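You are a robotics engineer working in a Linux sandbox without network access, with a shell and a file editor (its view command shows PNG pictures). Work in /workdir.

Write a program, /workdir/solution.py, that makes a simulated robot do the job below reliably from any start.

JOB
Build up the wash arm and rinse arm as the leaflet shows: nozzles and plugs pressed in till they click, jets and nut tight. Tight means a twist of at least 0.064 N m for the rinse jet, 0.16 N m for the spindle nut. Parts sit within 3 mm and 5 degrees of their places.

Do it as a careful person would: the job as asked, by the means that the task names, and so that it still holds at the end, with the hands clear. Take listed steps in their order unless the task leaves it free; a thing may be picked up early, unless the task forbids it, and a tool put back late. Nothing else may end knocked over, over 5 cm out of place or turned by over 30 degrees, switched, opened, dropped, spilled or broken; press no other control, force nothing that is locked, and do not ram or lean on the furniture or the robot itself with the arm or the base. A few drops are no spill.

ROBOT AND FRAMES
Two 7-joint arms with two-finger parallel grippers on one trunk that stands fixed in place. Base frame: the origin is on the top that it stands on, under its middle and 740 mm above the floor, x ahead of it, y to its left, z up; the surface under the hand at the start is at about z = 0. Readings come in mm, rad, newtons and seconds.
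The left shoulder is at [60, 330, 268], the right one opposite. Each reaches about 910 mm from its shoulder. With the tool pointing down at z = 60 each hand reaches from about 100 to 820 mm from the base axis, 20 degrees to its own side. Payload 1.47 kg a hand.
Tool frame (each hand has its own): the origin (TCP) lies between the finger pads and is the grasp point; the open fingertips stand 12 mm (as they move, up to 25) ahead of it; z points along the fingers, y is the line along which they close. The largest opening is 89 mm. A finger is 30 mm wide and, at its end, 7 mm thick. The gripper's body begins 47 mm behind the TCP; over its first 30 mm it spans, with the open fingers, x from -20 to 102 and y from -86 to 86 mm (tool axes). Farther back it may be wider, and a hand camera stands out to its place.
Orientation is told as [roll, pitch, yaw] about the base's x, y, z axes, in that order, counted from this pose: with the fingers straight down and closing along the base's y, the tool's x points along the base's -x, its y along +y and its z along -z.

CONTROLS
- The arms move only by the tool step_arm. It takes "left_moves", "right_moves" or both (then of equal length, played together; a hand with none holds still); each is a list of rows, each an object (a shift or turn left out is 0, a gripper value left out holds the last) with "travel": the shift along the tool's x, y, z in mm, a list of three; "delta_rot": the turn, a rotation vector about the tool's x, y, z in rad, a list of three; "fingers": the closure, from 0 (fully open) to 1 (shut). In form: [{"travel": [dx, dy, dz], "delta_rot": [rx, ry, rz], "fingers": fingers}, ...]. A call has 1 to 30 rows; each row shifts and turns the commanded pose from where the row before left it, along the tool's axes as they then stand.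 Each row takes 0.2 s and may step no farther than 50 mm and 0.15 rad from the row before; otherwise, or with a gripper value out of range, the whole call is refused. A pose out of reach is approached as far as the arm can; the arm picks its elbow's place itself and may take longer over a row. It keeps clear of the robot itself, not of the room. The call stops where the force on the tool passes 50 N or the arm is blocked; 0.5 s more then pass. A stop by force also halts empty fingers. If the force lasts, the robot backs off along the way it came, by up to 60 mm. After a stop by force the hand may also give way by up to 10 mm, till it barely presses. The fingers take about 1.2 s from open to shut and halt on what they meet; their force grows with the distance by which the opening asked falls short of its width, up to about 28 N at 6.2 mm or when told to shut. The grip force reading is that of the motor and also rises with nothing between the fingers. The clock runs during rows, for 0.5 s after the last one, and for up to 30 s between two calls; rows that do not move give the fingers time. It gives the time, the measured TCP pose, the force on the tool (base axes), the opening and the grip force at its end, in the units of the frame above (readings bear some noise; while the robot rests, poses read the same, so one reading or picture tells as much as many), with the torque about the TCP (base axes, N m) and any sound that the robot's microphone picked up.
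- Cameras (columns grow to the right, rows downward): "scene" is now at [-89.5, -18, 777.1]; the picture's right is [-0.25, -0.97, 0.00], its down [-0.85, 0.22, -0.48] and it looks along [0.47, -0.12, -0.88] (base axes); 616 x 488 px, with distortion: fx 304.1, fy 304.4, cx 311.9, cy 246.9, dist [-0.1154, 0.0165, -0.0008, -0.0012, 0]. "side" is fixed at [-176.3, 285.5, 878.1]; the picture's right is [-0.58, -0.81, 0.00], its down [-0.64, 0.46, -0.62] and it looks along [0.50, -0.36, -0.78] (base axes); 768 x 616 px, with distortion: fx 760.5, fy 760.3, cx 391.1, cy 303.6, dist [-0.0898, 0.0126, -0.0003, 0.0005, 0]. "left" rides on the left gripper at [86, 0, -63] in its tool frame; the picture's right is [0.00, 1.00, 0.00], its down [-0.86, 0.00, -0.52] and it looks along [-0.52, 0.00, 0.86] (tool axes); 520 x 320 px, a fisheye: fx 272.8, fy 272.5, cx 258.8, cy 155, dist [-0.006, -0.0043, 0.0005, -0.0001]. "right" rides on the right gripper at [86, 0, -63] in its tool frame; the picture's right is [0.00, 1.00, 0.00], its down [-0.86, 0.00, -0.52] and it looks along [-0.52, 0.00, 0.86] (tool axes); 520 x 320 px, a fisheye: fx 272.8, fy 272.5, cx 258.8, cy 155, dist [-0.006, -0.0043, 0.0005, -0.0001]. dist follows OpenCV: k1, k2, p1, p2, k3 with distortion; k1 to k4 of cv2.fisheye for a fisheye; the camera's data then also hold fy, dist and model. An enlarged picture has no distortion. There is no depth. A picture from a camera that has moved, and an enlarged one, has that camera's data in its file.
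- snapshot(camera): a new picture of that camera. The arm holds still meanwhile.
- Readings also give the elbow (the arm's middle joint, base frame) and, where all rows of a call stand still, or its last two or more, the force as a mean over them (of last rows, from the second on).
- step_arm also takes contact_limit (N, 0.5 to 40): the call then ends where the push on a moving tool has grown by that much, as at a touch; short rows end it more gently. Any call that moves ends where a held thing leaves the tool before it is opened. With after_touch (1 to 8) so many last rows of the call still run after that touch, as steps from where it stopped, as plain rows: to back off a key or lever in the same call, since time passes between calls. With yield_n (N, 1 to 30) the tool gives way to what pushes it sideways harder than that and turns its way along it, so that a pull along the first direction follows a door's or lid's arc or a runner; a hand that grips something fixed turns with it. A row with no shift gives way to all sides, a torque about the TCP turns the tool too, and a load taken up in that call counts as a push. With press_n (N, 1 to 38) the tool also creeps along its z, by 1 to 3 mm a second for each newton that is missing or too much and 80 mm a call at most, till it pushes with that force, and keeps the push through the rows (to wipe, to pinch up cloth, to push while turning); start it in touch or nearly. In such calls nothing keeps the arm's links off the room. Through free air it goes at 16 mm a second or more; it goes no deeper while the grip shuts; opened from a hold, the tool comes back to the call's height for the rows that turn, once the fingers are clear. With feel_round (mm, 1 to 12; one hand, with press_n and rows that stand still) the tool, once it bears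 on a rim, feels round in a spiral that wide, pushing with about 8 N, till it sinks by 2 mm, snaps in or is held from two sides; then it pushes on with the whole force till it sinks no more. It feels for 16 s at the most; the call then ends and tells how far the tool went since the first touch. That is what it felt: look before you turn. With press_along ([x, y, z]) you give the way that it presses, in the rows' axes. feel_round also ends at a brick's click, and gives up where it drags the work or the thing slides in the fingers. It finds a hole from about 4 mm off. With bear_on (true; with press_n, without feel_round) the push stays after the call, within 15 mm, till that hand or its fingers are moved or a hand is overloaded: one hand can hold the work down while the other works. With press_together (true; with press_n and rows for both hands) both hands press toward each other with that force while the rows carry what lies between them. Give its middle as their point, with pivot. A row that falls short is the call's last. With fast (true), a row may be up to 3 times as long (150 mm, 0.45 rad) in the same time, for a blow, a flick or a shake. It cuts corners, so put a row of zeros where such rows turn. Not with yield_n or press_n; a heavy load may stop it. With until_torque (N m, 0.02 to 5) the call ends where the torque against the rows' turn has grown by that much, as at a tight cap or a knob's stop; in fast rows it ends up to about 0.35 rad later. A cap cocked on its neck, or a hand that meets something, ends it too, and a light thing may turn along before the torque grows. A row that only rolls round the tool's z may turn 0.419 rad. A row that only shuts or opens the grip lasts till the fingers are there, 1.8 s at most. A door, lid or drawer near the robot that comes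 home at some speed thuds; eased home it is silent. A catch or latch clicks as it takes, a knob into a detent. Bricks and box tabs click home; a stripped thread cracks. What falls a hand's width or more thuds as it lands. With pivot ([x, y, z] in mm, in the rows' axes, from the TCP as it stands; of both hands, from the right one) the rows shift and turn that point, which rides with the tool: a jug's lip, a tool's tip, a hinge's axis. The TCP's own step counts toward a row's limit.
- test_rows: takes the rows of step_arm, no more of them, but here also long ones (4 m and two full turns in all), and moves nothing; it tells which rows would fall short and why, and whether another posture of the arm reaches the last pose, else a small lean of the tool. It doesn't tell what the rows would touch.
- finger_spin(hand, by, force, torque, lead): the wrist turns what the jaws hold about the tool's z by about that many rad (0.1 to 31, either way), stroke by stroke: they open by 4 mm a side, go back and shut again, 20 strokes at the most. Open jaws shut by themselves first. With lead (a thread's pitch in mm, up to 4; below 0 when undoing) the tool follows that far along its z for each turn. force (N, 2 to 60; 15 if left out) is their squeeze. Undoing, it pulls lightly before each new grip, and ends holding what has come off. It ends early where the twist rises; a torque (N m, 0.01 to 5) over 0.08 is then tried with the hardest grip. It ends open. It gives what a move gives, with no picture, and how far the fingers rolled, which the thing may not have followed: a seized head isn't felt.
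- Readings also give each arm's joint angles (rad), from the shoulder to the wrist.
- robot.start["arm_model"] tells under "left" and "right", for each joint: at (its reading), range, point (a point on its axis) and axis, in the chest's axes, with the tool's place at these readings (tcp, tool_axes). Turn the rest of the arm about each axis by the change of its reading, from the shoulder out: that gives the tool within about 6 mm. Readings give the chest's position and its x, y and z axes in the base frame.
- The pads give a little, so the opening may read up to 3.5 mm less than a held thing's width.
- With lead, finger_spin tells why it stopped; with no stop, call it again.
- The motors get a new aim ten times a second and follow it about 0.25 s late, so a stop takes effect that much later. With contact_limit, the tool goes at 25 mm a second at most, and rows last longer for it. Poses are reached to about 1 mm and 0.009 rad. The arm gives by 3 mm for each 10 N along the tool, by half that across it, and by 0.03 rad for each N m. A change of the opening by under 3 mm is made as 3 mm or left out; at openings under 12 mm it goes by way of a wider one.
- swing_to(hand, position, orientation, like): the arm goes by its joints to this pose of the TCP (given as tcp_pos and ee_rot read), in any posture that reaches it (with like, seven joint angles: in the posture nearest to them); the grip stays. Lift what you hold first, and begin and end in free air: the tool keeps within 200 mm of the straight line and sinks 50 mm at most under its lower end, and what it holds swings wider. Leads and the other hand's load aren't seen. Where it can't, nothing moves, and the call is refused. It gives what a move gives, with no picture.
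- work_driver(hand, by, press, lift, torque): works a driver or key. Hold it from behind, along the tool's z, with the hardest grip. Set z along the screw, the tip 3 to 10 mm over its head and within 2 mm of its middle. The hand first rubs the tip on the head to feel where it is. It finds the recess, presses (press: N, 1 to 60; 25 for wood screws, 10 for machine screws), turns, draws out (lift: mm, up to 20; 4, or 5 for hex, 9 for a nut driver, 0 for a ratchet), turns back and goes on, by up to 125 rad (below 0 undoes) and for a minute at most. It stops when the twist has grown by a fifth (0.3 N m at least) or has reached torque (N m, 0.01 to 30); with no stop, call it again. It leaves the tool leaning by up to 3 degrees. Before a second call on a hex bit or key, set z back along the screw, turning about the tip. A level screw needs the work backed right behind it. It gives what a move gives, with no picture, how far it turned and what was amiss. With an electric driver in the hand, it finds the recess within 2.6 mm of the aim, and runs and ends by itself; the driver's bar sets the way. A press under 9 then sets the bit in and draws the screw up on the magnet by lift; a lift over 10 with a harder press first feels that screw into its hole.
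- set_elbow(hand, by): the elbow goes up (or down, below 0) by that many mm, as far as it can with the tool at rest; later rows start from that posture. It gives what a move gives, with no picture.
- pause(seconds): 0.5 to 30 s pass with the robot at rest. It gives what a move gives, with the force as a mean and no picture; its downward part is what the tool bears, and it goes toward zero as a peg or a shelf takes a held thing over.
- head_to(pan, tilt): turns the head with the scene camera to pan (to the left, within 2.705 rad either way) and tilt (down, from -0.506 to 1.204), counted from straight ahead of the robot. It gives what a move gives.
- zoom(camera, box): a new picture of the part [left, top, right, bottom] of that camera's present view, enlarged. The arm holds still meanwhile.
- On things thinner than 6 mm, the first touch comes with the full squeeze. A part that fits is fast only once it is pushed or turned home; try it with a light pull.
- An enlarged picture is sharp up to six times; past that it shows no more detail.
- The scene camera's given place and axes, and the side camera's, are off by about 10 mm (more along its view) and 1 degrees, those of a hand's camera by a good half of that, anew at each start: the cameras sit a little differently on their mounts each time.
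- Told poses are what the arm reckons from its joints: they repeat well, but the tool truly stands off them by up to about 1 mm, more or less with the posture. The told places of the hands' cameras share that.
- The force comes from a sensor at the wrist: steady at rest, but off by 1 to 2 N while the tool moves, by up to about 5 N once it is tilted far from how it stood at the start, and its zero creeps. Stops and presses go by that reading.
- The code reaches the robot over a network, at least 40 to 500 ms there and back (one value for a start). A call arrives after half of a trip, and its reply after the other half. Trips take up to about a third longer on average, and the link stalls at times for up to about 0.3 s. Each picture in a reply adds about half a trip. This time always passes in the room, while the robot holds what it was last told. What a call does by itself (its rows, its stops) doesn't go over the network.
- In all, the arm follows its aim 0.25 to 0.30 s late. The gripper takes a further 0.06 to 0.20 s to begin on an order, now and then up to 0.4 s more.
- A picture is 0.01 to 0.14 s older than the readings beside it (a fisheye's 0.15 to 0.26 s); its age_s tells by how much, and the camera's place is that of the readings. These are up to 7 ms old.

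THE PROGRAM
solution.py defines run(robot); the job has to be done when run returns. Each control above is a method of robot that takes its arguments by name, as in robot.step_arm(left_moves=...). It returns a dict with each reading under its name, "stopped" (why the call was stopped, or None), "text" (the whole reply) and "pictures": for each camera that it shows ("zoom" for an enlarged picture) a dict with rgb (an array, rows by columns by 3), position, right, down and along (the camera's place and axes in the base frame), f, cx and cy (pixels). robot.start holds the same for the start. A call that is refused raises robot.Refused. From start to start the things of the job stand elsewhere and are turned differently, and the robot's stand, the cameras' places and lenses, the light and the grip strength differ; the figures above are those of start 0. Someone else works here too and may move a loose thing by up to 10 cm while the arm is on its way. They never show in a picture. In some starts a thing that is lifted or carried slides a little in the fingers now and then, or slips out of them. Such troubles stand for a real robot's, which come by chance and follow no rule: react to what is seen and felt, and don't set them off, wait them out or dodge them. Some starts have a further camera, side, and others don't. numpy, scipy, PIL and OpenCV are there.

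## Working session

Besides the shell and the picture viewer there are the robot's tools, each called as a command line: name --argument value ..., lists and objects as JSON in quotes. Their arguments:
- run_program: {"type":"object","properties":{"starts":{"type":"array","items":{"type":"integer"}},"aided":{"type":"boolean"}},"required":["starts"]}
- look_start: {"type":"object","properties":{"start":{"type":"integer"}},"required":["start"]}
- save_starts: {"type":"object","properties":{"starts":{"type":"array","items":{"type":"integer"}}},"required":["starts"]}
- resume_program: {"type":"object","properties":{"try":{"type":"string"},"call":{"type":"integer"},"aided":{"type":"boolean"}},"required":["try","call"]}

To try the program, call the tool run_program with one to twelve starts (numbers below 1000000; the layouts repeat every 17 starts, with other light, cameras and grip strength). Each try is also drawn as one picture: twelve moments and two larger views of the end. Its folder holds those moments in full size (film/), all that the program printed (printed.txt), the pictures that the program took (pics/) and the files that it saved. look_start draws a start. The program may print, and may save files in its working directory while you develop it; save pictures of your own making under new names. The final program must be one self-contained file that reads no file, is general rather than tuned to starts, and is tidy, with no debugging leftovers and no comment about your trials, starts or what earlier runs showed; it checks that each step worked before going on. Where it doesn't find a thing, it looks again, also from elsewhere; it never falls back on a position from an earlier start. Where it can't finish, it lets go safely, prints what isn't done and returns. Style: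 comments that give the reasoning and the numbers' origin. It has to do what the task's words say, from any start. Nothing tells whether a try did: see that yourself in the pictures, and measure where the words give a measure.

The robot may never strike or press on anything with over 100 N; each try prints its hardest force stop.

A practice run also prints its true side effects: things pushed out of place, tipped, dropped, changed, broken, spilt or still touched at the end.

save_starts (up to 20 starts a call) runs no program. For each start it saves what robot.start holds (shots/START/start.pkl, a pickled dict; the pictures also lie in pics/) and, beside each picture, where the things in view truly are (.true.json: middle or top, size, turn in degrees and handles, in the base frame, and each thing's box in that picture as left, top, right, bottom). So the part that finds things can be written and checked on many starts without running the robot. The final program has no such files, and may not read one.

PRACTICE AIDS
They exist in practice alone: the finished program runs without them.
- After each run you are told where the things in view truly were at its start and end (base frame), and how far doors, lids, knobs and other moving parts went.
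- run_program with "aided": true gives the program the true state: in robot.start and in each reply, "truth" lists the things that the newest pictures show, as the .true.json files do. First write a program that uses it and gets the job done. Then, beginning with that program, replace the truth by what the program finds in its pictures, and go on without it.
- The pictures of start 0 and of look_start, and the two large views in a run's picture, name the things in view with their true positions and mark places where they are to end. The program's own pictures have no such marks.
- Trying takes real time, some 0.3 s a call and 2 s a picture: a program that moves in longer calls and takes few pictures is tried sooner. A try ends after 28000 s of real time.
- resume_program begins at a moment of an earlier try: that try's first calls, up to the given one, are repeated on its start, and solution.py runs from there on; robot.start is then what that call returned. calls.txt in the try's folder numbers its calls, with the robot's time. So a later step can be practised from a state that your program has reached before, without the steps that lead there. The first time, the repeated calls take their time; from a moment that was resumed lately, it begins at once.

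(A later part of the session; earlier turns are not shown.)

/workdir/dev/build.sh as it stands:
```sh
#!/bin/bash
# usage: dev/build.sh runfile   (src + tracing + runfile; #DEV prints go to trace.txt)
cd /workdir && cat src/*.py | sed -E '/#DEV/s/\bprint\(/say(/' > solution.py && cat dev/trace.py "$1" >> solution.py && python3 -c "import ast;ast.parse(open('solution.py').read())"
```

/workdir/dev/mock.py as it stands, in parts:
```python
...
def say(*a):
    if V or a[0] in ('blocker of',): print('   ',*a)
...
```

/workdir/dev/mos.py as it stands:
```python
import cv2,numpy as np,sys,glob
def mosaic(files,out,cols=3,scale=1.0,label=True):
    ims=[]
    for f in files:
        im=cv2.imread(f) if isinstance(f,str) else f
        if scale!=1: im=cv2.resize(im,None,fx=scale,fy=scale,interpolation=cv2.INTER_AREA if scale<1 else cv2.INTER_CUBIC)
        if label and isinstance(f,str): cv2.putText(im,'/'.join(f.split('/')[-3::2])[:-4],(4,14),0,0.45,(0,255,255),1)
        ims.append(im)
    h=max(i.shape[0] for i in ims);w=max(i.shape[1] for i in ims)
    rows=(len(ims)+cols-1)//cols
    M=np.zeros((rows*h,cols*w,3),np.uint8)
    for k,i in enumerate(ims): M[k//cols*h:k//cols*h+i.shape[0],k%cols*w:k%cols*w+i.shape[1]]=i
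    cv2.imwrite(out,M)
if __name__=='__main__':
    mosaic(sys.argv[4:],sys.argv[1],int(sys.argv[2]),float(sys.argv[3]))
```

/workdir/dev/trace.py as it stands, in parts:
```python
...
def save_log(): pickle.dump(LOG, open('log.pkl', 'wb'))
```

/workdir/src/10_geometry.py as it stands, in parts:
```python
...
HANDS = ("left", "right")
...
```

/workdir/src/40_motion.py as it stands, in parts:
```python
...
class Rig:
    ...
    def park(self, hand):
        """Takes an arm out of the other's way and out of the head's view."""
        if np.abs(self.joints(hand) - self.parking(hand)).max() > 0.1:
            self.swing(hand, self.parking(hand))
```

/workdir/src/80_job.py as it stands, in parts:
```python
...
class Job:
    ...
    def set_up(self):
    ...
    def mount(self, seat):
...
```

```bash
cd /workdir && cat src/75_handling.py src/80_job.py dev/trace.py
```

```text
# ---------------------------------------------------------------- handling

SPINDLE_TOP, SHOULDER_TOP = 146.0, 131.0        # the spindle is 8 mm thick between these heights, and 12 mm below
GIVE = np.array([0.15, 0.15, 0.3])              # mm for each newton, of a tool that points down
PITCH_OF_THREAD = 1.25                          # M8


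class Hands:
    """Takes, carries and fits parts, and checks each of these steps."""

    def __init__(self, rig, eyes, scene, planner):
        self.rig, self.eyes, self.scene, self.planner = rig, eyes, scene, planner
        self.grip = dict.fromkeys(HANDS)        # the grasp that each hand has shut on

    def confirm(self, hand, part, firmness, target=None):
        """Looks at a part from where the hand is, and corrects its pose."""
        radius = min(part.kind.radius, 60) + 16
        picture = self.eyes.shoot(hand, part.pose.p if target is None else target, radius)
        pose, share = self.scene.refit([picture], part, firmness)
        if share < 0.45:
            part.close = False
            raise Astray(f"the {part.kind.name} isn't where it should be")
        part.move(pose)

    def take(self, grasp):
        """Shuts a hand on a part, after a last look from just above it."""
        rig, hand, part = self.rig, grasp.hand, grasp.part
        print('take', hand, part, 'lean', np.degrees(angle_between(grasp.tool().z, -UP)).round(), (grasp.way.pitch, round(grasp.way.tilt), grasp.width), 'spot', grasp.hold.local(grasp.way.middle), grasp.opening, round(grasp.cost, 2))  #DEV
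        rig.fingers(hand, grasp.opening)
        rig.go(hand, rig.space(hand).above(grasp.approach()), grasp.approach(), grasp.tool())
        if part in self.scene.built:    # an arm on the spindle can only swing round it and see-saw a little
            firmness = stiffness([0.4, 0.4, 0.2], [0.01, 0.03, 0.05], part.pose.R)
        else:                           # one picture can't tell height from distance, so the height is kept
            firmness = stiffness([2, 2, 0.05], [0.005, 0.005, 0.05])
        self.confirm(hand, part, firmness, grasp.tool()([0, 0, 20]))

        tool, approach = grasp.tool(), grasp.approach()
        down = unit(tool.p - approach.p)
        # The arm's reckoning may be 1 mm off; where the pads have to go right down to the table, they feel for it.
        to_table = not apart(tool(hand_skin(grasp.opening)), self.scene.fixtures, PAD_GAP + 0.8)
        touched = rig.move(hand, approach, 5, contact_limit=8)
        if not touched:
            rig.settle(hand, approach)
            touched = rig.feel(hand, down, 22 + 2.5 * to_table, [22], step=2)
        short = (tool.p - rig.pose(hand).p) @ down
        print('  touched', touched, to_table, round(short, 2), rig.pose(hand).p - tool.p)  #DEV
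        if touched and short > 2:
            part.close = False
            raise Astray(f"the fingers met something beside the {part.kind.name}")
        rig.settle(hand, tool + down * -(short + 0.5) * touched)
        self.grip[hand] = grasp
        # Rubber goes oval in a full grip, and the seal has to stay round to pass over its boss.
        rig.fingers(hand, grasp.width - 5 if part.kind is SEAL else 0)
        rig.rest(hand, 1)
        print('  grip', rig.opening(hand), grasp.width, rig.state[hand + '_gripper_force'], rig.force(hand))  #DEV
        if not -7 < rig.opening(hand) - grasp.width < 2:
            part.close = False
            self.let_go(hand)
            raise Astray(f"the fingers didn't shut on the {part.kind.name}")

    def let_go(self, hand):
        grasp, self.grip[hand], self.rig.load[hand] = self.grip[hand], None, NO_BALLS
        self.rig.fingers(hand, grasp.opening)
        self.rig.shift(hand, unit(UP - (UP @ self.rig.pose(hand).y) * self.rig.pose(hand).y) * 20, 5)
        self.rig.rise(hand)

    def pick(self, grasp):
        rig, hand, part = self.rig, grasp.hand, grasp.part
        rig.park(OTHER[hand])
        self.take(grasp)
        self.scene.loose.remove(part)
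        skin = np.concatenate([solid.skin(4) for solid in part.solids()])
        for other in self.scene.loose:      # what leaned on it will now lie differently
            other.close &= apart(skin, other.solids(), 1.5)
        rig.load[hand] = grasp.load()
        rig.shift(hand, UP * 14, 3)
        rig.rise(hand)

    def held(self, grasp):
        """The part where the hand now holds it."""
        return Part(grasp.part.kind, self.rig.pose(grasp.hand) * grasp.hold.inverse(), close=True)

    def carry(self, grasp, goal):
        """Brings a part over its goal, and sees how it sits in the fingers. Gives the picture."""
        rig, hand, kind = self.rig, grasp.hand, grasp.part.kind
        rig.go(hand, rig.space(hand).above(goal * grasp.hold), goal * grasp.hold, step=25 if kind in ARMS else 45)
        tool, start = rig.pose(hand), self.held(grasp).pose
        picture = self.eyes.shoot(hand, start.p - 12 * UP, min(kind.radius, 50) + 32)
        pose, share, _ = fit([(picture, picture.hidden)], kind.features, start, stiffness([0.7, 0.2, 0.7], [0.003, 0.03, 0.003], tool.R), (3, 2, 1.2, 0.8))
        print('  in hand', (pose.p - start.p) @ tool.R, np.degrees(turn_of(pose.R @ start.R.T)) @ tool.R, round(share, 2), 'w', rig.opening(hand), 'pic', picture.index)  #DEV
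        LOG[picture.index]['held'] = (kind.name, start.p, start.R)  #DEV
        if rig.opening(hand) < grasp.width - 7:
            raise Astray(f"the {kind.name} has left the fingers")
        return picture

    def lower(self, grasp, goal, to, wary=()):
        """Lowers a part till it is `to` mm above its goal, or touches. Gives whether it touched, and how far above it is."""
        rig, hand, tool = self.rig, grasp.hand, goal * grasp.hold
        height = rig.pose(hand).p[2] - tool.p[2]
        rig.settle(hand, tool + height * UP)
        touched = rig.feel(hand, -UP, height - to, [height - at for at in wary])
        print('  lower', round(height, 1), '->', to, touched, rig.pose(hand).p - tool.p, rig.force(hand))  #DEV
        return touched, rig.pose(hand).p[2] - tool.p[2]

    def put_down(self, grasp, goal):
        part = grasp.part
        print('put down at', goal.p)  #DEV
        self.carry(grasp, goal)
        touched, height = self.lower(grasp, goal, 6)
        if not touched:
            touched, height = self.lower(grasp, goal, -6, [3, -3])
        part.pose = goal
        self.scene.loose.append(part)
        self.let_go(grasp.hand)
        self.confirm(grasp.hand, part, stiffness([2, 2, 0.05], [0.005, 0.005, 0.1]))

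    def relocate(self, grasp, goal):
        self.pick(grasp)
        self.put_down(grasp, goal)

    def centre(self, grasp, slack):
        """Touches the spindle with a part's bore from four sides, and gives the shift that centres it."""
        rig, hand = self.rig, grasp.hand
        middle = start = rig.pose(hand)
        across = unit(level(start.y))
        for way in (across, np.cross(UP, across)):
            ends = []
            for side in (1, -1):
                if not rig.feel(hand, side * way, 2 * slack + 3, step=1, limit=2.0):
                    raise Trouble(f"the {grasp.part.kind.name} isn't round the spindle")
                ends.append((rig.pose(hand).p - middle.p) @ way)
            middle = middle + np.mean(ends) * way
            print('  centre', np.round(ends, 2), slack)  #DEV
            rig.settle(hand, middle)
        return middle

    def thread(self, grasp, goal):
        """Lowers a part over the spindle on to its seat. Where it catches on a step, it is centred by touch."""
        rig, hand, kind = self.rig, grasp.hand, grasp.part.kind
        seat = goal.p[2] - kind.middle
        # The steps: the spindle's end and shoulder, the boss for the seal, and the wash arm's hub for the bush.
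        steps = [top - seat for top in (SPINDLE_TOP, SHOULDER_TOP)[:2 if kind.bore < 14 else 0]] + {SEAL: [9], BUSH: [22]}.get(kind, [])
        stops = [step + 3 for step in steps] + [3]
        tries = 0
        while tries < 4:
            touched, height = self.lower(grasp, goal, stops[0] if stops else -5, steps + [0, -3])
            if touched and height < 2.5 or not touched and not stops:
                return height
            if touched and seat + height > SPINDLE_TOP - 3:
                break
            if touched:
                tries += 1
                rig.shift(hand, 2 * UP)
            if touched or (kind is WASH_ARM and len(stops) == 1):       # the bush only goes into a hub that is centred
                thickness = 8 if seat + height > SHOULDER_TOP - 1.5 else 12
                goal = goal + level(self.centre(grasp, (kind.bore - thickness) / 2).p - (goal * grasp.hold).p)
            if not touched:
                stops.pop(0)
        raise Trouble(f"the {kind.name} doesn't go down the spindle")

    def steady(self, hand, bar, reach, home):
        """Holds a fitted arm by one end, level and in its direction `home`: free, it see-saws under 2 N."""
        grasp = next(self.planner.on_bar(hand, bar, reach), None)
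        if not grasp:
            raise NoWay(f"the {hand} hand can't hold the {bar.kind.name}")
        self.take(grasp)
        self.swivel(grasp, Pose(bar.pose.p, home))

    def swivel(self, grasp, pose):
        """Turns a fitted arm about its hub, along an arc."""
        rig, bar = self.rig, grasp.part
        twist, start = turn_of(pose.R @ bar.pose.R.T), rig.pose(grasp.hand)
        print('  swivel', np.degrees(twist))  #DEV
        if norm(twist) > 0.012:
            arc = [start.turned(turn(share * twist), bar.pose.p) for share in np.linspace(0, 1, 2 + int(norm(twist) / 0.04))]
            if rig.space(grasp.hand).line(rig.joints(grasp.hand), arc[1:]) is None:
                raise NoWay(f"there is no room to turn the {bar.kind.name}")
            if rig.play(grasp.hand, [row for a, b in zip(arc, arc[1:]) for row in rows_between(a, b, 14)], contact_limit=12):
                raise Trouble(f"the {bar.kind.name} doesn't turn freely")
            bar.move(pose)
            self.scene.update_work()

    def find_hole(self, hand):
        reply = self.rig.call("step_arm", **{hand + "_moves": [STILL] * 2}, press_n=8, feel_round=4)
        print('  feel_round', [l for l in reply['text'].splitlines() if not l.startswith(('left_', 'right_', 'chest', 'head pan'))])  #DEV

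    def press_in(self, grasp, goal, reach):
        """Presses a nozzle or plug into the wash arm till it clicks. The other hand holds the arm's far end
        down: it goes down by as much as it gives way, so the arm stays level. Both yield to forces sideways."""
        rig, hand, holder = self.rig, grasp.hand, OTHER[grasp.hand]
        touched, height = self.lower(grasp, goal, 13)
        rig.rest(hand)
        zero, held_at = {h: rig.force(h) for h in HANDS}, rig.pose(holder).p[2]
        rig.heard = ""
        if not touched:
            touched, height = self.lower(grasp, goal, 0, [10, 4])
        if height > 7:
            self.find_hole(hand)
        for _ in range(30):
            push = {h: rig.force(h) - zero[h] for h in HANDS}
            print('   press', (rig.pose(hand).p - (goal * grasp.hold).p), push[hand], round(rig.pose(holder).p[2] - held_at, 1), push[holder])  #DEV
            if "snap" in rig.heard or push[hand][2] > 41:
                break
            step = 2.5 if push[hand][2] < 28 else 1.2
            sink = rig.pose(holder).p[2] - held_at + 0.5 * step * abs(reach) / 178
            rig.shift_both({hand: 0.1 * level(push[hand]) - step * UP, holder: 0.1 * level(push[holder]) - sink * UP})
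        for _ in range(4):
            push = {h: rig.force(h) - zero[h] for h in HANDS}
            print('   relax', push[hand], push[holder])  #DEV
            if max(norm(force) for force in push.values()) < 2:
                break
            rig.shift_both({h: GIVE * push[h] for h in HANDS})
        if "snap" not in rig.heard:
            raise Trouble(f"the {grasp.part.kind.name} didn't click")

    def screw_in(self, grasp, goal, lead_in, entry, torque):
        """Sets a jet or the nut on its thread, which begins `lead_in` above its seat, and turns it tight.
        At `entry` above the seat, it would stand on the rim."""
        rig, hand, kind = self.rig, grasp.hand, grasp.part.kind
        touched, height = self.lower(grasp, goal, entry + 3)
        if not touched:
            touched, height = self.lower(grasp, goal, 0, [entry, lead_in])
        if height > (entry + lead_in) / 2:
            self.find_hole(hand)
            print('   after', (rig.pose(hand).p - (goal * grasp.hold).p), rig.force(hand))  #DEV
        turned = 0.0
        while turned < 2 * np.pi * (lead_in + 3) / PITCH_OF_THREAD:
            reply = rig.call("finger_spin", hand=hand, by=24, force=15, torque=torque, lead=PITCH_OF_THREAD)
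            turned += reply["fingers rolled"]
            print('   spin', reply["fingers rolled"], reply.get('strokes'), reply['stopped'], (rig.pose(hand).p - (goal * grasp.hold).p))  #DEV
            if reply["stopped"]:
                break
        if "rose to the torque" not in (reply["stopped"] or ""):
            raise Trouble(f"the {kind.name} didn't come tight")


# ---------------------------------------------------------------- the job

class Seat:
    """Where a part belongs: on the manifold's axis with its lower end at `height`, or in the arm's hole at `reach`."""

    def __init__(self, scene, kind, height, bar=None, reach=0.0):
        self.scene, self.kind, self.height, self.bar, self.reach = scene, kind, height, bar, reach
        self.pad_gap = 3.0 if bar is WASH_ARM else 1.5      # a part that is pressed in may slide a little in the pads
        self.part = None

    @property
    def base(self):
        return next(part for part in self.scene.built if part.kind is self.bar) if self.bar else self.scene.manifold

    def pose(self):
        if self.bar:
            return self.base.pose * Pose([self.reach, 0, self.kind.middle + self.height])
        return Pose(level(self.base.pose.p) + UP * (self.height + self.kind.middle), self.scene.home(self.kind))

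    def goals(self):
        return [self.pose() * Pose([0, 0, 0], about_z(a)) for a in np.radians(range(0, 360, 180 if self.kind in ARMS else 30))]

    def hands(self, nearer_first):
        """Each hand fills the wash arm's holes on its own side, while the other holds the other end."""
        return [HANDS[self.reach < 0]] if self.bar is WASH_ARM else nearer_first

    def __str__(self):
        return self.kind.name + (f" at {self.reach:+.0f} mm" if self.bar else "")


class Job:
    def __init__(self, robot):
        self.rig = Rig(robot)
        self.eyes = Eyes(self.rig)

    def set_up(self):
        self.eyes.find_bench()
        for hand in HANDS:
            self.rig.park(hand)
        self.eyes.calibrate()
        self.scene = scene = Scene(self.rig, self.eyes)
        self.planner = Planner(self.rig, scene)
        self.hands = Hands(self.rig, self.eyes, scene, self.planner)
        # The leaflet's order. Heights on the spindle add up the parts' own; in the arms they count from the hub's middle.
        # The inner jets come first, so that the hand that holds the arm is never near the one that turns.
        self.seats = ([Seat(scene, kind, height) for kind, height in ((SEAL, 39), (THRUST, 48), (WASH_ARM, 56), (BUSH, 60))]
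                      + [Seat(scene, NOZZLE, -3, WASH_ARM, reach) for reach in (60, 100, 140, -60, -100, -140)]
                      + [Seat(scene, PLUG, -3, WASH_ARM, reach) for reach in (-180, 180)]
                      + [Seat(scene, SPACER, 91), Seat(scene, RINSE_ARM, 107)]
                      + [Seat(scene, JET, -0.5, RINSE_ARM, reach) for reach in (70, -70, 135, -135)]
                      + [Seat(scene, TOP_WASHER, 125), Seat(scene, NUT, 133)])
        scene.survey()
        scene.measure(scene.manifold)

    def candidates(self, kind, seat):
        """The loose parts of a kind, the handiest first."""
        def cost(part):
            room = min([norm(part.pose.p - other.pose.p) for other in self.scene.loose if other is not part] + [60])
            return (part.tilt() > 30) - 0.5 * part.close - room / 60 - 2 * min(part.share, 0.6) + norm(part.pose.p - seat.pose().p) / 600

        return sorted((part for part in self.scene.loose if part.kind is kind), key=cost)

    def blocker(self, part, plan):
        """The first thing to move so that `plan`, told which parts to disregard, finds a way."""
        skin = np.concatenate([solid.skin(8) for solid in part.solids()])
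        others = [other for other in self.scene.loose if other is not part and not apart(skin, other.solids(), 110)]
        others.sort(key=lambda other: min(solid.distance(skin).min() for solid in other.solids()))
        return next((others[count] for count in range(min(len(others), 4)) if plan(others[:count + 1])), None)

    def improve(self, part, wish, useful=lambda part: True, depth=2):
        """One step toward having a part upright at a free and useful spot. Gives whether there was one to take."""
        if not part.close:
            try:
                self.scene.measure(part)
                return True
            except NoWay:
                pass
        elif plan := self.planner.better_place(part, wish, useful):
            self.hands.relocate(*plan)
            return True
        other = depth and self.blocker(part, lambda without: self.planner.better_place(part, wish, useful, without))
        print('blocker of', part, ':', other)  #DEV
        return bool(other) and self.improve(other, other.pose.p, depth=depth - 1)

    def fetch(self, seat):
        """A grasp with which a part can go on the seat. Parts are measured, stood up and moved as that needs."""
        ways = self.planner.ways_to(seat)
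        for _ in range(12):
            for part in self.candidates(seat.kind, seat):
                def useful(moved):
                    return self.planner.can_take(moved, ways, seat.hands(self.scene.hands_for(moved.pose.p)), part)

                if part.close and (grasp := self.planner.to_seat(part, seat)):
                    return grasp
                if self.improve(part, (part.pose.p + seat.pose().p) / 2, useful):
                    break
            else:
                break
        raise Astray(f"no {seat.kind.name} is to be had")

    def clear_under(self, zone):
        """Moves the parts that an arm would hang over."""
        stuck = []
        for _ in range(30):
            under = [part for part in self.scene.loose if part.kind in SMALL_KINDS and part not in stuck
                     and (np.abs(self.scene.manifold.pose.local(part.pose.p)[:2]) < zone - 4).all()]
            if not under:
                return
            if not self.improve(under[0], under[0].pose.p):
                stuck.append(under[0])

    def mount(self, seat):
        rig, scene, hands, kind = self.rig, self.scene, self.hands, seat.kind
        if kind in ARMS:
            self.clear_under(WASH_ZONE if kind is WASH_ARM else RINSE_ZONE)
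        grasp = self.fetch(seat)
        hand, holder, part = grasp.hand, OTHER[grasp.hand], grasp.part
        hands.pick(grasp)
        if seat.bar:
            rig.park(hand)
            # The wash arm is held at its end; the rinse arm at its end too, or between its jets once the end has one.
            reach = 178 if seat.bar is WASH_ARM else 135 if abs(seat.reach) < 100 else 102
            hands.steady(holder, seat.base, -np.sign(seat.reach) * reach, scene.home(seat.bar))
        goals = self.planner.placings(grasp, seat.goals(), alone=False)
        if not goals:
            raise NoWay(f"the {hand} hand doesn't reach the seat")
        spin = seat.pose().inverse() * goals[0]
        picture = hands.carry(grasp, goals[0])
        firmness = stiffness([1.5, 1.5, 0.1], [0.002, 0.002, 0.01])
        pose, share = scene.refit([picture], seat.base, firmness, held=[hands.held(grasp)])
        if seat.bar and share > 0.45:
            seat.base.move(pose)
        goal = seat.pose() * spin
        if seat.bar is WASH_ARM:
            hands.press_in(grasp, goal, seat.reach)
        elif kind is JET:
            hands.screw_in(grasp, goal, 4.5, 8.5, 0.14)
        elif kind is NUT:
            hands.screw_in(grasp, goal, 8.2, 13, 0.3)
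        else:
            hands.thread(grasp, goal)
        part.pose = seat.pose() if kind in ARMS else goal
        seat.part = part
        seat.base.carried.append(part)
        scene.built.append(part)
        hands.let_go(hand)
        scene.update_work()
        hands.confirm(hand, part, stiffness([0.5, 0.5, 2], [0.03, 0.03, 0.3 if kind is NUT else 0.03]))
        part.pose = seat.pose() if kind in ARMS else goal
        if seat.bar:
            hands.let_go(holder)


# ---- development tracing (not part of the final program)
import pickle, time, traceback
np.set_printoptions(precision=2, suppress=True, linewidth=170)
LOG = []; OUT = open('trace.txt', 'w'); CALLS = [0]; T0 = time.time()
def say(*a): print(f'[{CALLS[0]}]', *a, file=OUT, flush=True)
_call = Rig.call
def _traced(s, control, **a):
    CALLS[0] += 1; q0 = {h: s.joints(h) for h in HANDS}
    try: r = _call(s, control, **a)
    except s.robot.Refused as e: say('   REFUSED', control, str(e)[:150]); raise
    if r.get('stopped'): say('   STOP', control, r['stopped'][:110])
    if control == 'swing_to':
        off = np.abs(s.joints(a['hand']) - a['like']).max()
        if off > 0.08 or r.get('stopped'): say('   swing off', a['hand'], q0[a['hand']], '->', np.array(a['like']), 'got', s.joints(a['hand']))
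    for l in r['text'].split('\n'):
        if l.startswith('heard'): say('   >>', l)
    return r
Rig.call = _traced
_zoom = Eyes.zoom
def _zoomed(s, name, box):
    p = _zoom(s, name, box)
    LOG.append(dict(call=CALLS[0], name=name, pose=(p.pose.p, p.pose.R), f=p.f, centre=p.centre, white=s.cameras[name].white, hidden=cv2.imencode('.png', p.hidden)[1],
                    tool={h: (s.rig.pose(h).p, s.rig.pose(h).R, s.rig.opening(h)) for h in HANDS}, bench=None if s.bench is None else (s.bench.p, s.bench.R)))
    p.index = len(LOG) - 1
    return p
Eyes.zoom = _zoomed
def save_log(): pickle.dump(LOG, open('log.pkl', 'wb'))
```

```bash
cd /workdir && cat dev/mock.py dev/off.py
```

```text
# kinematic mock: python3 dev/mock.py layout...   (tests planning and job logic only)
import glob,sys,time,json,re,traceback
src=''.join(open(f).read() for f in sorted(glob.glob('/workdir/src/*.py')))
src='\n'.join(l for l in src.split('\n') if not ('#DEV' in l and ('.index' in l)))
V='-v' in sys.argv
exec(re.sub(r'\bprint\((.*#DEV)',r'say(\1',src))
np.set_printoptions(precision=1,suppress=True,linewidth=170)
def say(*a):
    if V or a[0] in ('blocker of',): print('   ',*a)
class Refused(Exception): pass
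class Robot:
    Refused=Refused
    def __init__(s):
        s.q={h:PARKING[2].copy() for h in HANDS}; s.w={h:88.7 for h in HANDS}; s.t=0; s.start=s.reply(); s.job=None; s.calls=0
    def reply(s,stopped=None,text='',**k):
        r=dict(text=text,stopped=stopped,**k)
        for h in HANDS:
            T=tool_pose(h,s.q[h]); r[h+'_tcp_pos']=T.p; r[h+'_ee_rot']=Rotation.from_matrix(T.R@TOOL_DOWN).as_euler('xyz'); r[h+'_joint angles']=s.q[h]; r[h+'_gripper_width']=s.w[h]; r[h+'_contact_force']=[0,0,0]; r[h+'_gripper_force']=0
        return r
    def swing_to(s,hand,like,**k): s.t+=1.5+np.abs(s.q[hand]-like).max(); s.calls+=1; s.q[hand]=np.array(like); return s.reply()
    def finger_spin(s,**k): s.t+=80; return s.reply('rose to the torque',**{'fingers rolled':18})
    def step_arm(s,**k):
        s.calls+=1
        for h in HANDS:
            rows=k.get(h+'_moves',[]); s.t+=0.2*len(rows)+0.45
            for row in rows:
                T=tool_pose(h,s.q[h]); assert norm(np.array(row.get('travel',[0,0,0.])))<=50 and norm(np.array(row.get('delta_rot',[0,0,0.])))<=0.15
                if 'fingers' in row:
                    g=s.job.hands.grip[h]; s.w[h]=max(88.7*(1-row['fingers']),g.width if g else 0); continue
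                if row==STILL: continue
                p=follow(h,s.q[h],T*Pose(row['travel'],turn(row.get('delta_rot',[0,0,0]))))
                if p is None: raise RuntimeError('row fails '+h+str(s.q[h]))
                s.q[h]=p[-1]
        return s.reply(text='heard: snap' if 'left_moves' in k and 'right_moves' in k else '')
K={k.name:k for k in SMALL_KINDS+ARMS}
def layout(n,rng):
    T=json.load(open(f'/workdir/shots/{n}/pics/000_scene.true.json'))['things']; parts=[]
    m=[t for t in T if 'manifold' in t['name']][0]; bench=Pose([320,-50,0] if n==4 else m['centre'][:2]+[0])
    for t in T:
        if t['name'] in K:
            k=K[t['name']]; R=about_z(np.radians(t['yaw']))@turn(np.radians(t['tilt'])*np.eye(3)[0 if k in ARMS else 1]); h=k.points[:,2]
            p=Pose(np.array(t['centre'])-R@[0,0,(h.min()+h.max())/2],R)
            if t['tilt'] in (0,90,180) and k not in ARMS: p=rest_on(k,R,p.p,min((0,8,10),key=lambda f:abs(f-p(k.points)[:,2].min())))
            parts.append(Part(k,p))
    return bench,Part(MANIFOLD,Pose(m['centre'][:2]+[0],about_z(np.radians(-5 if n==4 else 0))),close=True),parts
def trial(n):
    rng=np.random.default_rng(n); robot=Robot(); bench,man,parts=layout(n%17,rng)
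    def init(s,rig): s.rig=rig; s.head=None
    Eyes.__init__=init; Eyes.find_bench=lambda s:s.set_bench(bench); Eyes.calibrate=lambda s:None
    Eyes.shoot=lambda s,name,t,r:Picture(np.zeros((4,4,3),np.float32),s.rig.pose(name)*Pose(CAMERA_AT,CAMERA_AXES),100,[2,2])
    def survey(s):
        if s.manifold: return
        s.manifold=man; s.loose=parts; s.update_work()
        for k in (NUT,JET,JET,JET,JET):
            while 1:
                p=bench([rng.uniform(-190,90),rng.uniform(-410,-150),0]); f=s.floor(p); lying=k is JET and rng.random()<0.3
                a=Part(k,rest_on(k,about_z(rng.uniform(0,7))@about_y(np.pi/2*lying),p,f))
                if f<=8 and apart(np.concatenate([x.skin(4) for x in a.solids()]),[x for o in parts for x in o.solids()]+s.fixtures[:-2]+man.solids(),4) and apart(a.pose(k.points),s.fixtures[-2:],-0.1): parts.append(a); break
    def inspect(s,place):
        s.two_views(place,55,185)
        for p in s.loose: p.close|=norm(level(p.pose.p-place))<45 and p.kind not in ARMS
    Scene.survey=survey; Scene.inspect=inspect; Scene.refit=lambda s,pics,part,*a,**k:(part.pose,1.0)
    Hands.centre=lambda s,g,slack:s.rig.pose(g.hand)
    moves=[]; rel=Hands.relocate
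    def relocate(s,g,goal): moves.append(f"{g.hand[0]}:{g.part.kind.name.split()[-1]}{g.part.tilt():.0f}>{abs(g.way.tilt):.0f}p{g.way.pitch}{'E' if g.way.by_ends else 'S'*(g.width!=g.part.kind.width)}"); rel(s,g,goal)
    Hands.relocate=relocate
    job=Job(robot); robot.job=job; job.set_up(); t0=time.time(); res='ok'
    try:
        for seat in job.seats:
            t1=time.time(); say('==',seat); job.mount(seat)
            if time.time()-t1>25: moves.append(f'[{seat} {time.time()-t1:.0f}s]')
    except Exception as e:
        res=f'FAIL at {seat}: {e!r}'
        if not isinstance(e,Trouble) or V: traceback.print_exc()
    Hands.relocate=rel; globals().update(job=job,seat=seat)
    print(n,res,f'cpu {time.time()-t0:.0f} sim {robot.t:.0f} calls {robot.calls}',' '.join(moves),flush=True)
for a in sys.argv[1:]:
    if a.isdigit(): trial(int(a))
def why(job,part,ways):
    P=job.planner; G=list(P.grasps(part,ways)); print('geometric',len(G),[(g.way.pitch,round(g.way.tilt),round(np.degrees(angle_between(g.tool().z,-UP)))) for g in G][:14])
    for h in HANDS:
        for g in G[:6]:
            sp=job.rig.space(h,hand_balls(g.opening),alone=True); q=postures(h,g.tool()); n0=len(q)
            q=q[(np.abs(q[:, 0]) < 2.6) & (np.abs(q[:, 2]) < 2.4) & (q[:, 3] > 0.55)]
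            c=sp.clearance(q,True) if len(q) else [-99]; hov=sp.above(g.approach())
            print(h,n0,len(q),'best clear %.0f'%np.max(c),q[np.argmax(c)] if len(q) else '', 'hover',hov.p-g.tool().p,'entry',sp.entry([hov,g.approach(),g.tool()],job.rig.joints(h))[1])
# offline helpers: exec(open('/workdir/dev/off.py').read())
import glob,pickle,sys,time,json
sys.path.insert(0,'/workdir/dev')
from mos import mosaic
exec(''.join(open(f).read() for f in sorted(glob.glob('/workdir/src/*.py'))))
np.set_printoptions(precision=2,suppress=True,linewidth=170)
class Log:
    def __init__(s,run):
        s.dir=glob.glob(f'/workdir/runs/{run}')[0]; s.L=pickle.load(open(s.dir+'/log.pkl','rb'))
        s.files=sorted(glob.glob(s.dir+'/pics/*_zoom.png'),key=lambda f:int(f.split('/')[-1].split('_')[0]))[-len(s.L):]
        s.bench=Pose(*s.L[-1]['bench'])
    def __getitem__(s,i):
        e=s.L[i]; raw=cv2.imread(s.files[i])[...,::-1]
        p=Picture(cv2.GaussianBlur(raw.astype(np.float32),(0,0),0.9)/e['white'].astype(np.float32),Pose(*e['pose']),e['f'],e['centre'])
        p.hidden=cv2.imdecode(e['hidden'],0); p.meta=e; p.index=i; return p
    def pano(s,k=1):
        i=[j for j,e in enumerate(s.L) if e['name']=='scene'][1+6*k:7+6*k]
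        return overhead([s[j] for j in i],s.bench.p+[-280,-630,0],s.bench.p+[260,620,0],1.4)
def bgr(p,gain=1.0): return (p.rgb[...,::-1]*gain).clip(0,255).astype(np.uint8).copy()
def truth(start): return json.load(open(f'/workdir/shots/{start%17}/pics/000_scene.true.json'))['things']
class Stub: pass
def draw(p,parts,gain=1.3,im=None,text=True):
    im=bgr(p,gain) if im is None else im
    for a in parts:
        for f in a.kind.features:
            if f.facing and f.facing*(unit(p.pose.p-a.pose.p)@a.pose.z)<0.2: continue
            X,n=outline(p,f,a.pose,3)
            for u,v in p.project(X).round().astype(int):
                if 0<=u<im.shape[1] and 0<=v<im.shape[0]: im[v,u]=(255,0,255)
        u,v=p.project(a.pose.p).astype(int)
        if text: cv2.putText(im,f'{a.kind.name.split()[-1][:3]} {a.tilt():.0f} {a.share:.2f}',(u-25,v-int(min(a.kind.radius,25)*p.scale(a.pose.p))-2),0,0.4,(0,255,255),1)
    return im
def scene_of(L):
    e=Stub(); e.bench=L.bench; return Scene(None,e)
```

View /workdir/start0/pics/000_side.png

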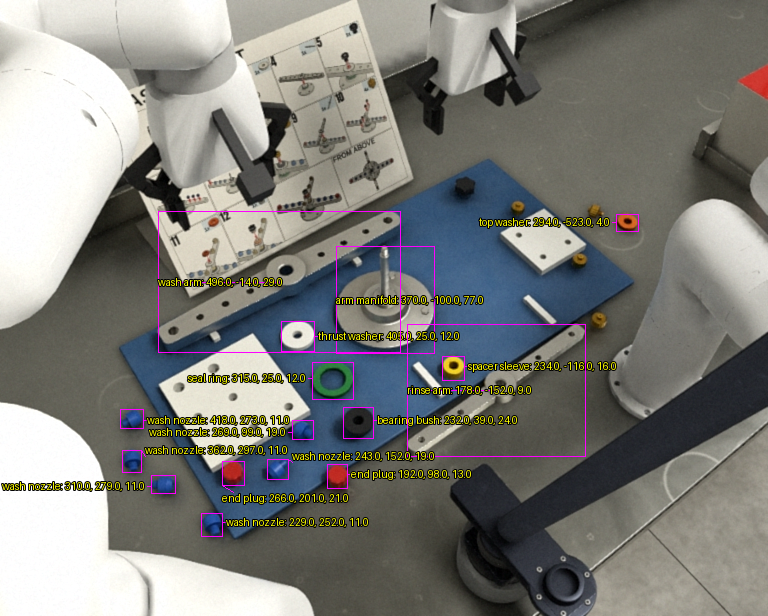

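```bash
cd /workdir
cat > dev/r_simple.py <<'EOF'
def run(robot):
    job = Job(robot)
    try:
        job.set_up()
        for seat in job.seats:
            say('=====', seat, 't', round(job.rig.state['time_s']), 'real', round(time.time() - T0), 'cpu', round(time.process_time()))
            job.mount(seat)
        for h in HANDS: job.rig.park(h)
        print('done')
    except Exception as e:
        say(traceback.format_exc()); print('FAIL', repr(e))
    save_log()
EOF
dev/build.sh dev/r_simple.py && echo built
```

```text
built
```

run_program --starts '[5,0,2]'

```text
start 5: the program ran to its end; ended at 119 s after 78 calls; force stops 0; side effects: none; picture: runs/026_start5/film.png
truly, at the start (base frame, mm): arm manifold middle [370.0, 50.0, 77.0], turned -90.0 degrees; seal ring middle [333.0, 184.0, 12.0], turned -157.0 degrees; thrust washer middle [405.0, 175.0, 12.0], turned 90.0 degrees; wash arm middle [495.0, 150.0, 29.0], turned -90.0 degrees; bearing bush middle [378.0, -78.0, 24.0], turned 22.0 degrees; spacer sleeve middle [255.0, -65.0, 16.0], turned 121.0 degrees; rinse arm middle [226.0, 157.0, 22.0], turned 103.0 degrees; top washer middle [202.0, -167.0, 12.0], turned 149.0 degrees; wash nozzle middle [319.0, 423.0, 11.0], turned 107.0 degrees; wash nozzle middle [310.0, 298.0, 23.0], turned 90.0 degrees; wash nozzle middle [372.0, 443.0, 11.0], turned 61.0 degrees; wash nozzle middle [256.0, 384.0, 18.0], turned -53.0 degrees; wash nozzle middle [311.0, 383.0, 18.0], turned -71.0 degrees; wash nozzle middle [365.0, 246.0, 23.0], turned 90.0 degrees; end plug middle [427.0, 410.0, 13.0], turned -116.0 degrees; end plug middle [420.0, 298.0, 23.0], turned 90.0 degrees
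truly, at the end (base frame, mm): arm manifold middle [370.0, 50.0, 77.0], turned -90.0 degrees; seal ring middle [333.0, 184.0, 12.0], turned -157.0 degrees; thrust washer middle [405.0, 175.0, 12.0], turned 90.0 degrees; wash arm middle [495.0, 150.0, 29.0], turned -90.0 degrees; bearing bush middle [378.0, -78.0, 24.0], turned 22.0 degrees; spacer sleeve middle [255.0, -65.0, 16.0], turned 121.0 degrees; rinse arm middle [226.0, 157.0, 22.0], turned 103.0 degrees; top washer middle [202.0, -167.0, 12.0], turned 149.0 degrees; wash nozzle middle [319.0, 423.0, 11.0], turned 107.0 degrees; wash nozzle middle [310.0, 298.0, 23.0], turned 90.0 degrees; wash nozzle middle [372.0, 443.0, 11.0], turned 61.0 degrees; wash nozzle middle [256.0, 384.0, 18.0], turned -53.0 degrees; wash nozzle middle [311.0, 383.0, 18.0], turned -71.0 degrees; wash nozzle middle [365.0, 246.0, 23.0], turned 90.0 degrees; end plug middle [427.0, 410.0, 13.0], turned -116.0 degrees; end plug middle [420.0, 298.0, 23.0], turned 90.0 degrees
FAIL Astray('no seal ring is to be had')

start 0: the program ran to its end; ended at 114 s after 86 calls; force stops 0; side effects: none; picture: runs/026_start0/film.png
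truly, at the start (base frame, mm): arm manifold middle [370.0, -100.0, 77.0], turned -90.0 degrees; seal ring middle [315.0, 25.0, 12.0], turned 90.0 degrees; thrust washer middle [405.0, 25.0, 12.0], turned 90.0 degrees; wash arm middle [496.0, -14.0, 29.0], turned -90.0 degrees; bearing bush middle [232.0, 39.0, 24.0], turned 179.0 degrees; spacer sleeve middle [234.0, -116.0, 16.0], turned -29.0 degrees; rinse arm middle [178.0, -152.0, 9.0], turned 92.0 degrees; top washer middle [294.0, -523.0, 4.0], turned -58.0 degrees; wash nozzle middle [229.0, 252.0, 11.0], turned 171.0 degrees; wash nozzle middle [243.0, 152.0, 19.0], turned 9.0 degrees; wash nozzle middle [269.0, 99.0, 19.0], turned -69.0 degrees; wash nozzle middle [310.0, 279.0, 11.0], turned 55.0 degrees; wash nozzle middle [362.0, 297.0, 11.0], turned 164.0 degrees; wash nozzle middle [418.0, 273.0, 11.0], turned 90.0 degrees; end plug middle [192.0, 98.0, 13.0], turned -68.0 degrees; end plug middle [266.0, 201.0, 21.0], turned -86.0 degrees
truly, at the end (base frame, mm): arm manifold middle [370.0, -100.0, 77.0], turned -90.0 degrees; seal ring middle [315.0, 25.0, 12.0], turned 90.0 degrees; thrust washer middle [405.0, 25.0, 12.0], turned 90.0 degrees; wash arm middle [496.0, -14.0, 29.0], turned -90.0 degrees; bearing bush middle [232.0, 39.0, 24.0], turned 179.0 degrees; spacer sleeve middle [234.0, -116.0, 16.0], turned -29.0 degrees; rinse arm middle [178.0, -152.0, 9.0], turned 92.0 degrees; top washer middle [294.0, -523.0, 4.0], turned -58.0 degrees; wash nozzle middle [229.0, 252.0, 11.0], turned 171.0 degrees; wash nozzle middle [243.0, 152.0, 19.0], turned 9.0 degrees; wash nozzle middle [269.0, 99.0, 19.0], turned -69.0 degrees; wash nozzle middle [310.0, 279.0, 11.0], turned 55.0 degrees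; wash nozzle middle [362.0, 297.0, 11.0], turned 164.0 degrees; wash nozzle middle [418.0, 273.0, 11.0], turned 90.0 degrees; end plug middle [192.0, 98.0, 13.0], turned -68.0 degrees; end plug middle [266.0, 201.0, 21.0], turned -86.0 degrees
FAIL Astray('no seal ring is to be had')

start 2: the program ran to its end; ended at 87 s after 73 calls; force stops 0; side effects: none; picture: runs/026_start2/film.png
truly, at the start (base frame, mm): arm manifold middle [320.0, -50.0, 77.0], turned -90.0 degrees; seal ring middle [278.0, 71.0, 12.0], turned -80.0 degrees; thrust washer middle [355.0, 75.0, 12.0], turned 90.0 degrees; wash arm middle [445.0, 50.0, 29.0], turned -90.0 degrees; bearing bush middle [265.0, -175.0, 24.0], turned 90.0 degrees; spacer sleeve middle [207.0, 82.0, 16.0], turned -113.0 degrees; rinse arm middle [190.0, -130.0, 25.0], turned -90.0 degrees; top washer middle [396.0, -314.0, 12.0], turned -26.0 degrees; wash nozzle middle [155.0, 121.0, 19.0], turned 90.0 degrees; wash nozzle middle [272.0, 288.0, 19.0], turned 75.0 degrees; wash nozzle middle [191.0, 173.0, 19.0], turned -10.0 degrees; wash nozzle middle [118.0, 175.0, 10.0], turned -138.0 degrees; wash nozzle middle [310.0, 301.0, 11.0], turned -4.0 degrees; wash nozzle middle [210.0, 322.0, 11.0], turned -18.0 degrees; end plug middle [372.0, 318.0, 13.0], turned 57.0 degrees; end plug middle [214.0, 270.0, 21.0], turned 55.0 degrees
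truly, at the end (base frame, mm): arm manifold middle [320.0, -50.0, 77.0], turned -90.0 degrees; seal ring middle [278.0, 71.0, 12.0], turned -80.0 degrees; thrust washer middle [355.0, 75.0, 12.0], turned 90.0 degrees; wash arm middle [445.0, 50.0, 29.0], turned -90.0 degrees; bearing bush middle [265.0, -175.0, 24.0], turned 90.0 degrees; spacer sleeve middle [207.0, 82.0, 16.0], turned -113.0 degrees; rinse arm middle [190.0, -130.0, 25.0], turned -90.0 degrees; top washer middle [396.0, -314.0, 12.0], turned -26.0 degrees; wash nozzle middle [155.0, 121.0, 19.0], turned 90.0 degrees; wash nozzle middle [272.0, 288.0, 19.0], turned 75.0 degrees; wash nozzle middle [191.0, 173.0, 19.0], turned -10.0 degrees; wash nozzle middle [118.0, 175.0, 10.0], turned -138.0 degrees; wash nozzle middle [310.0, 301.0, 11.0], turned -4.0 degrees; wash nozzle middle [210.0, 322.0, 11.0], turned -18.0 degrees; end plug middle [372.0, 318.0, 13.0], turned 57.0 degrees; end plug middle [214.0, 270.0, 21.0], turned 55.0 degrees
FAIL Astray("the manifold isn't where it was seen")
```

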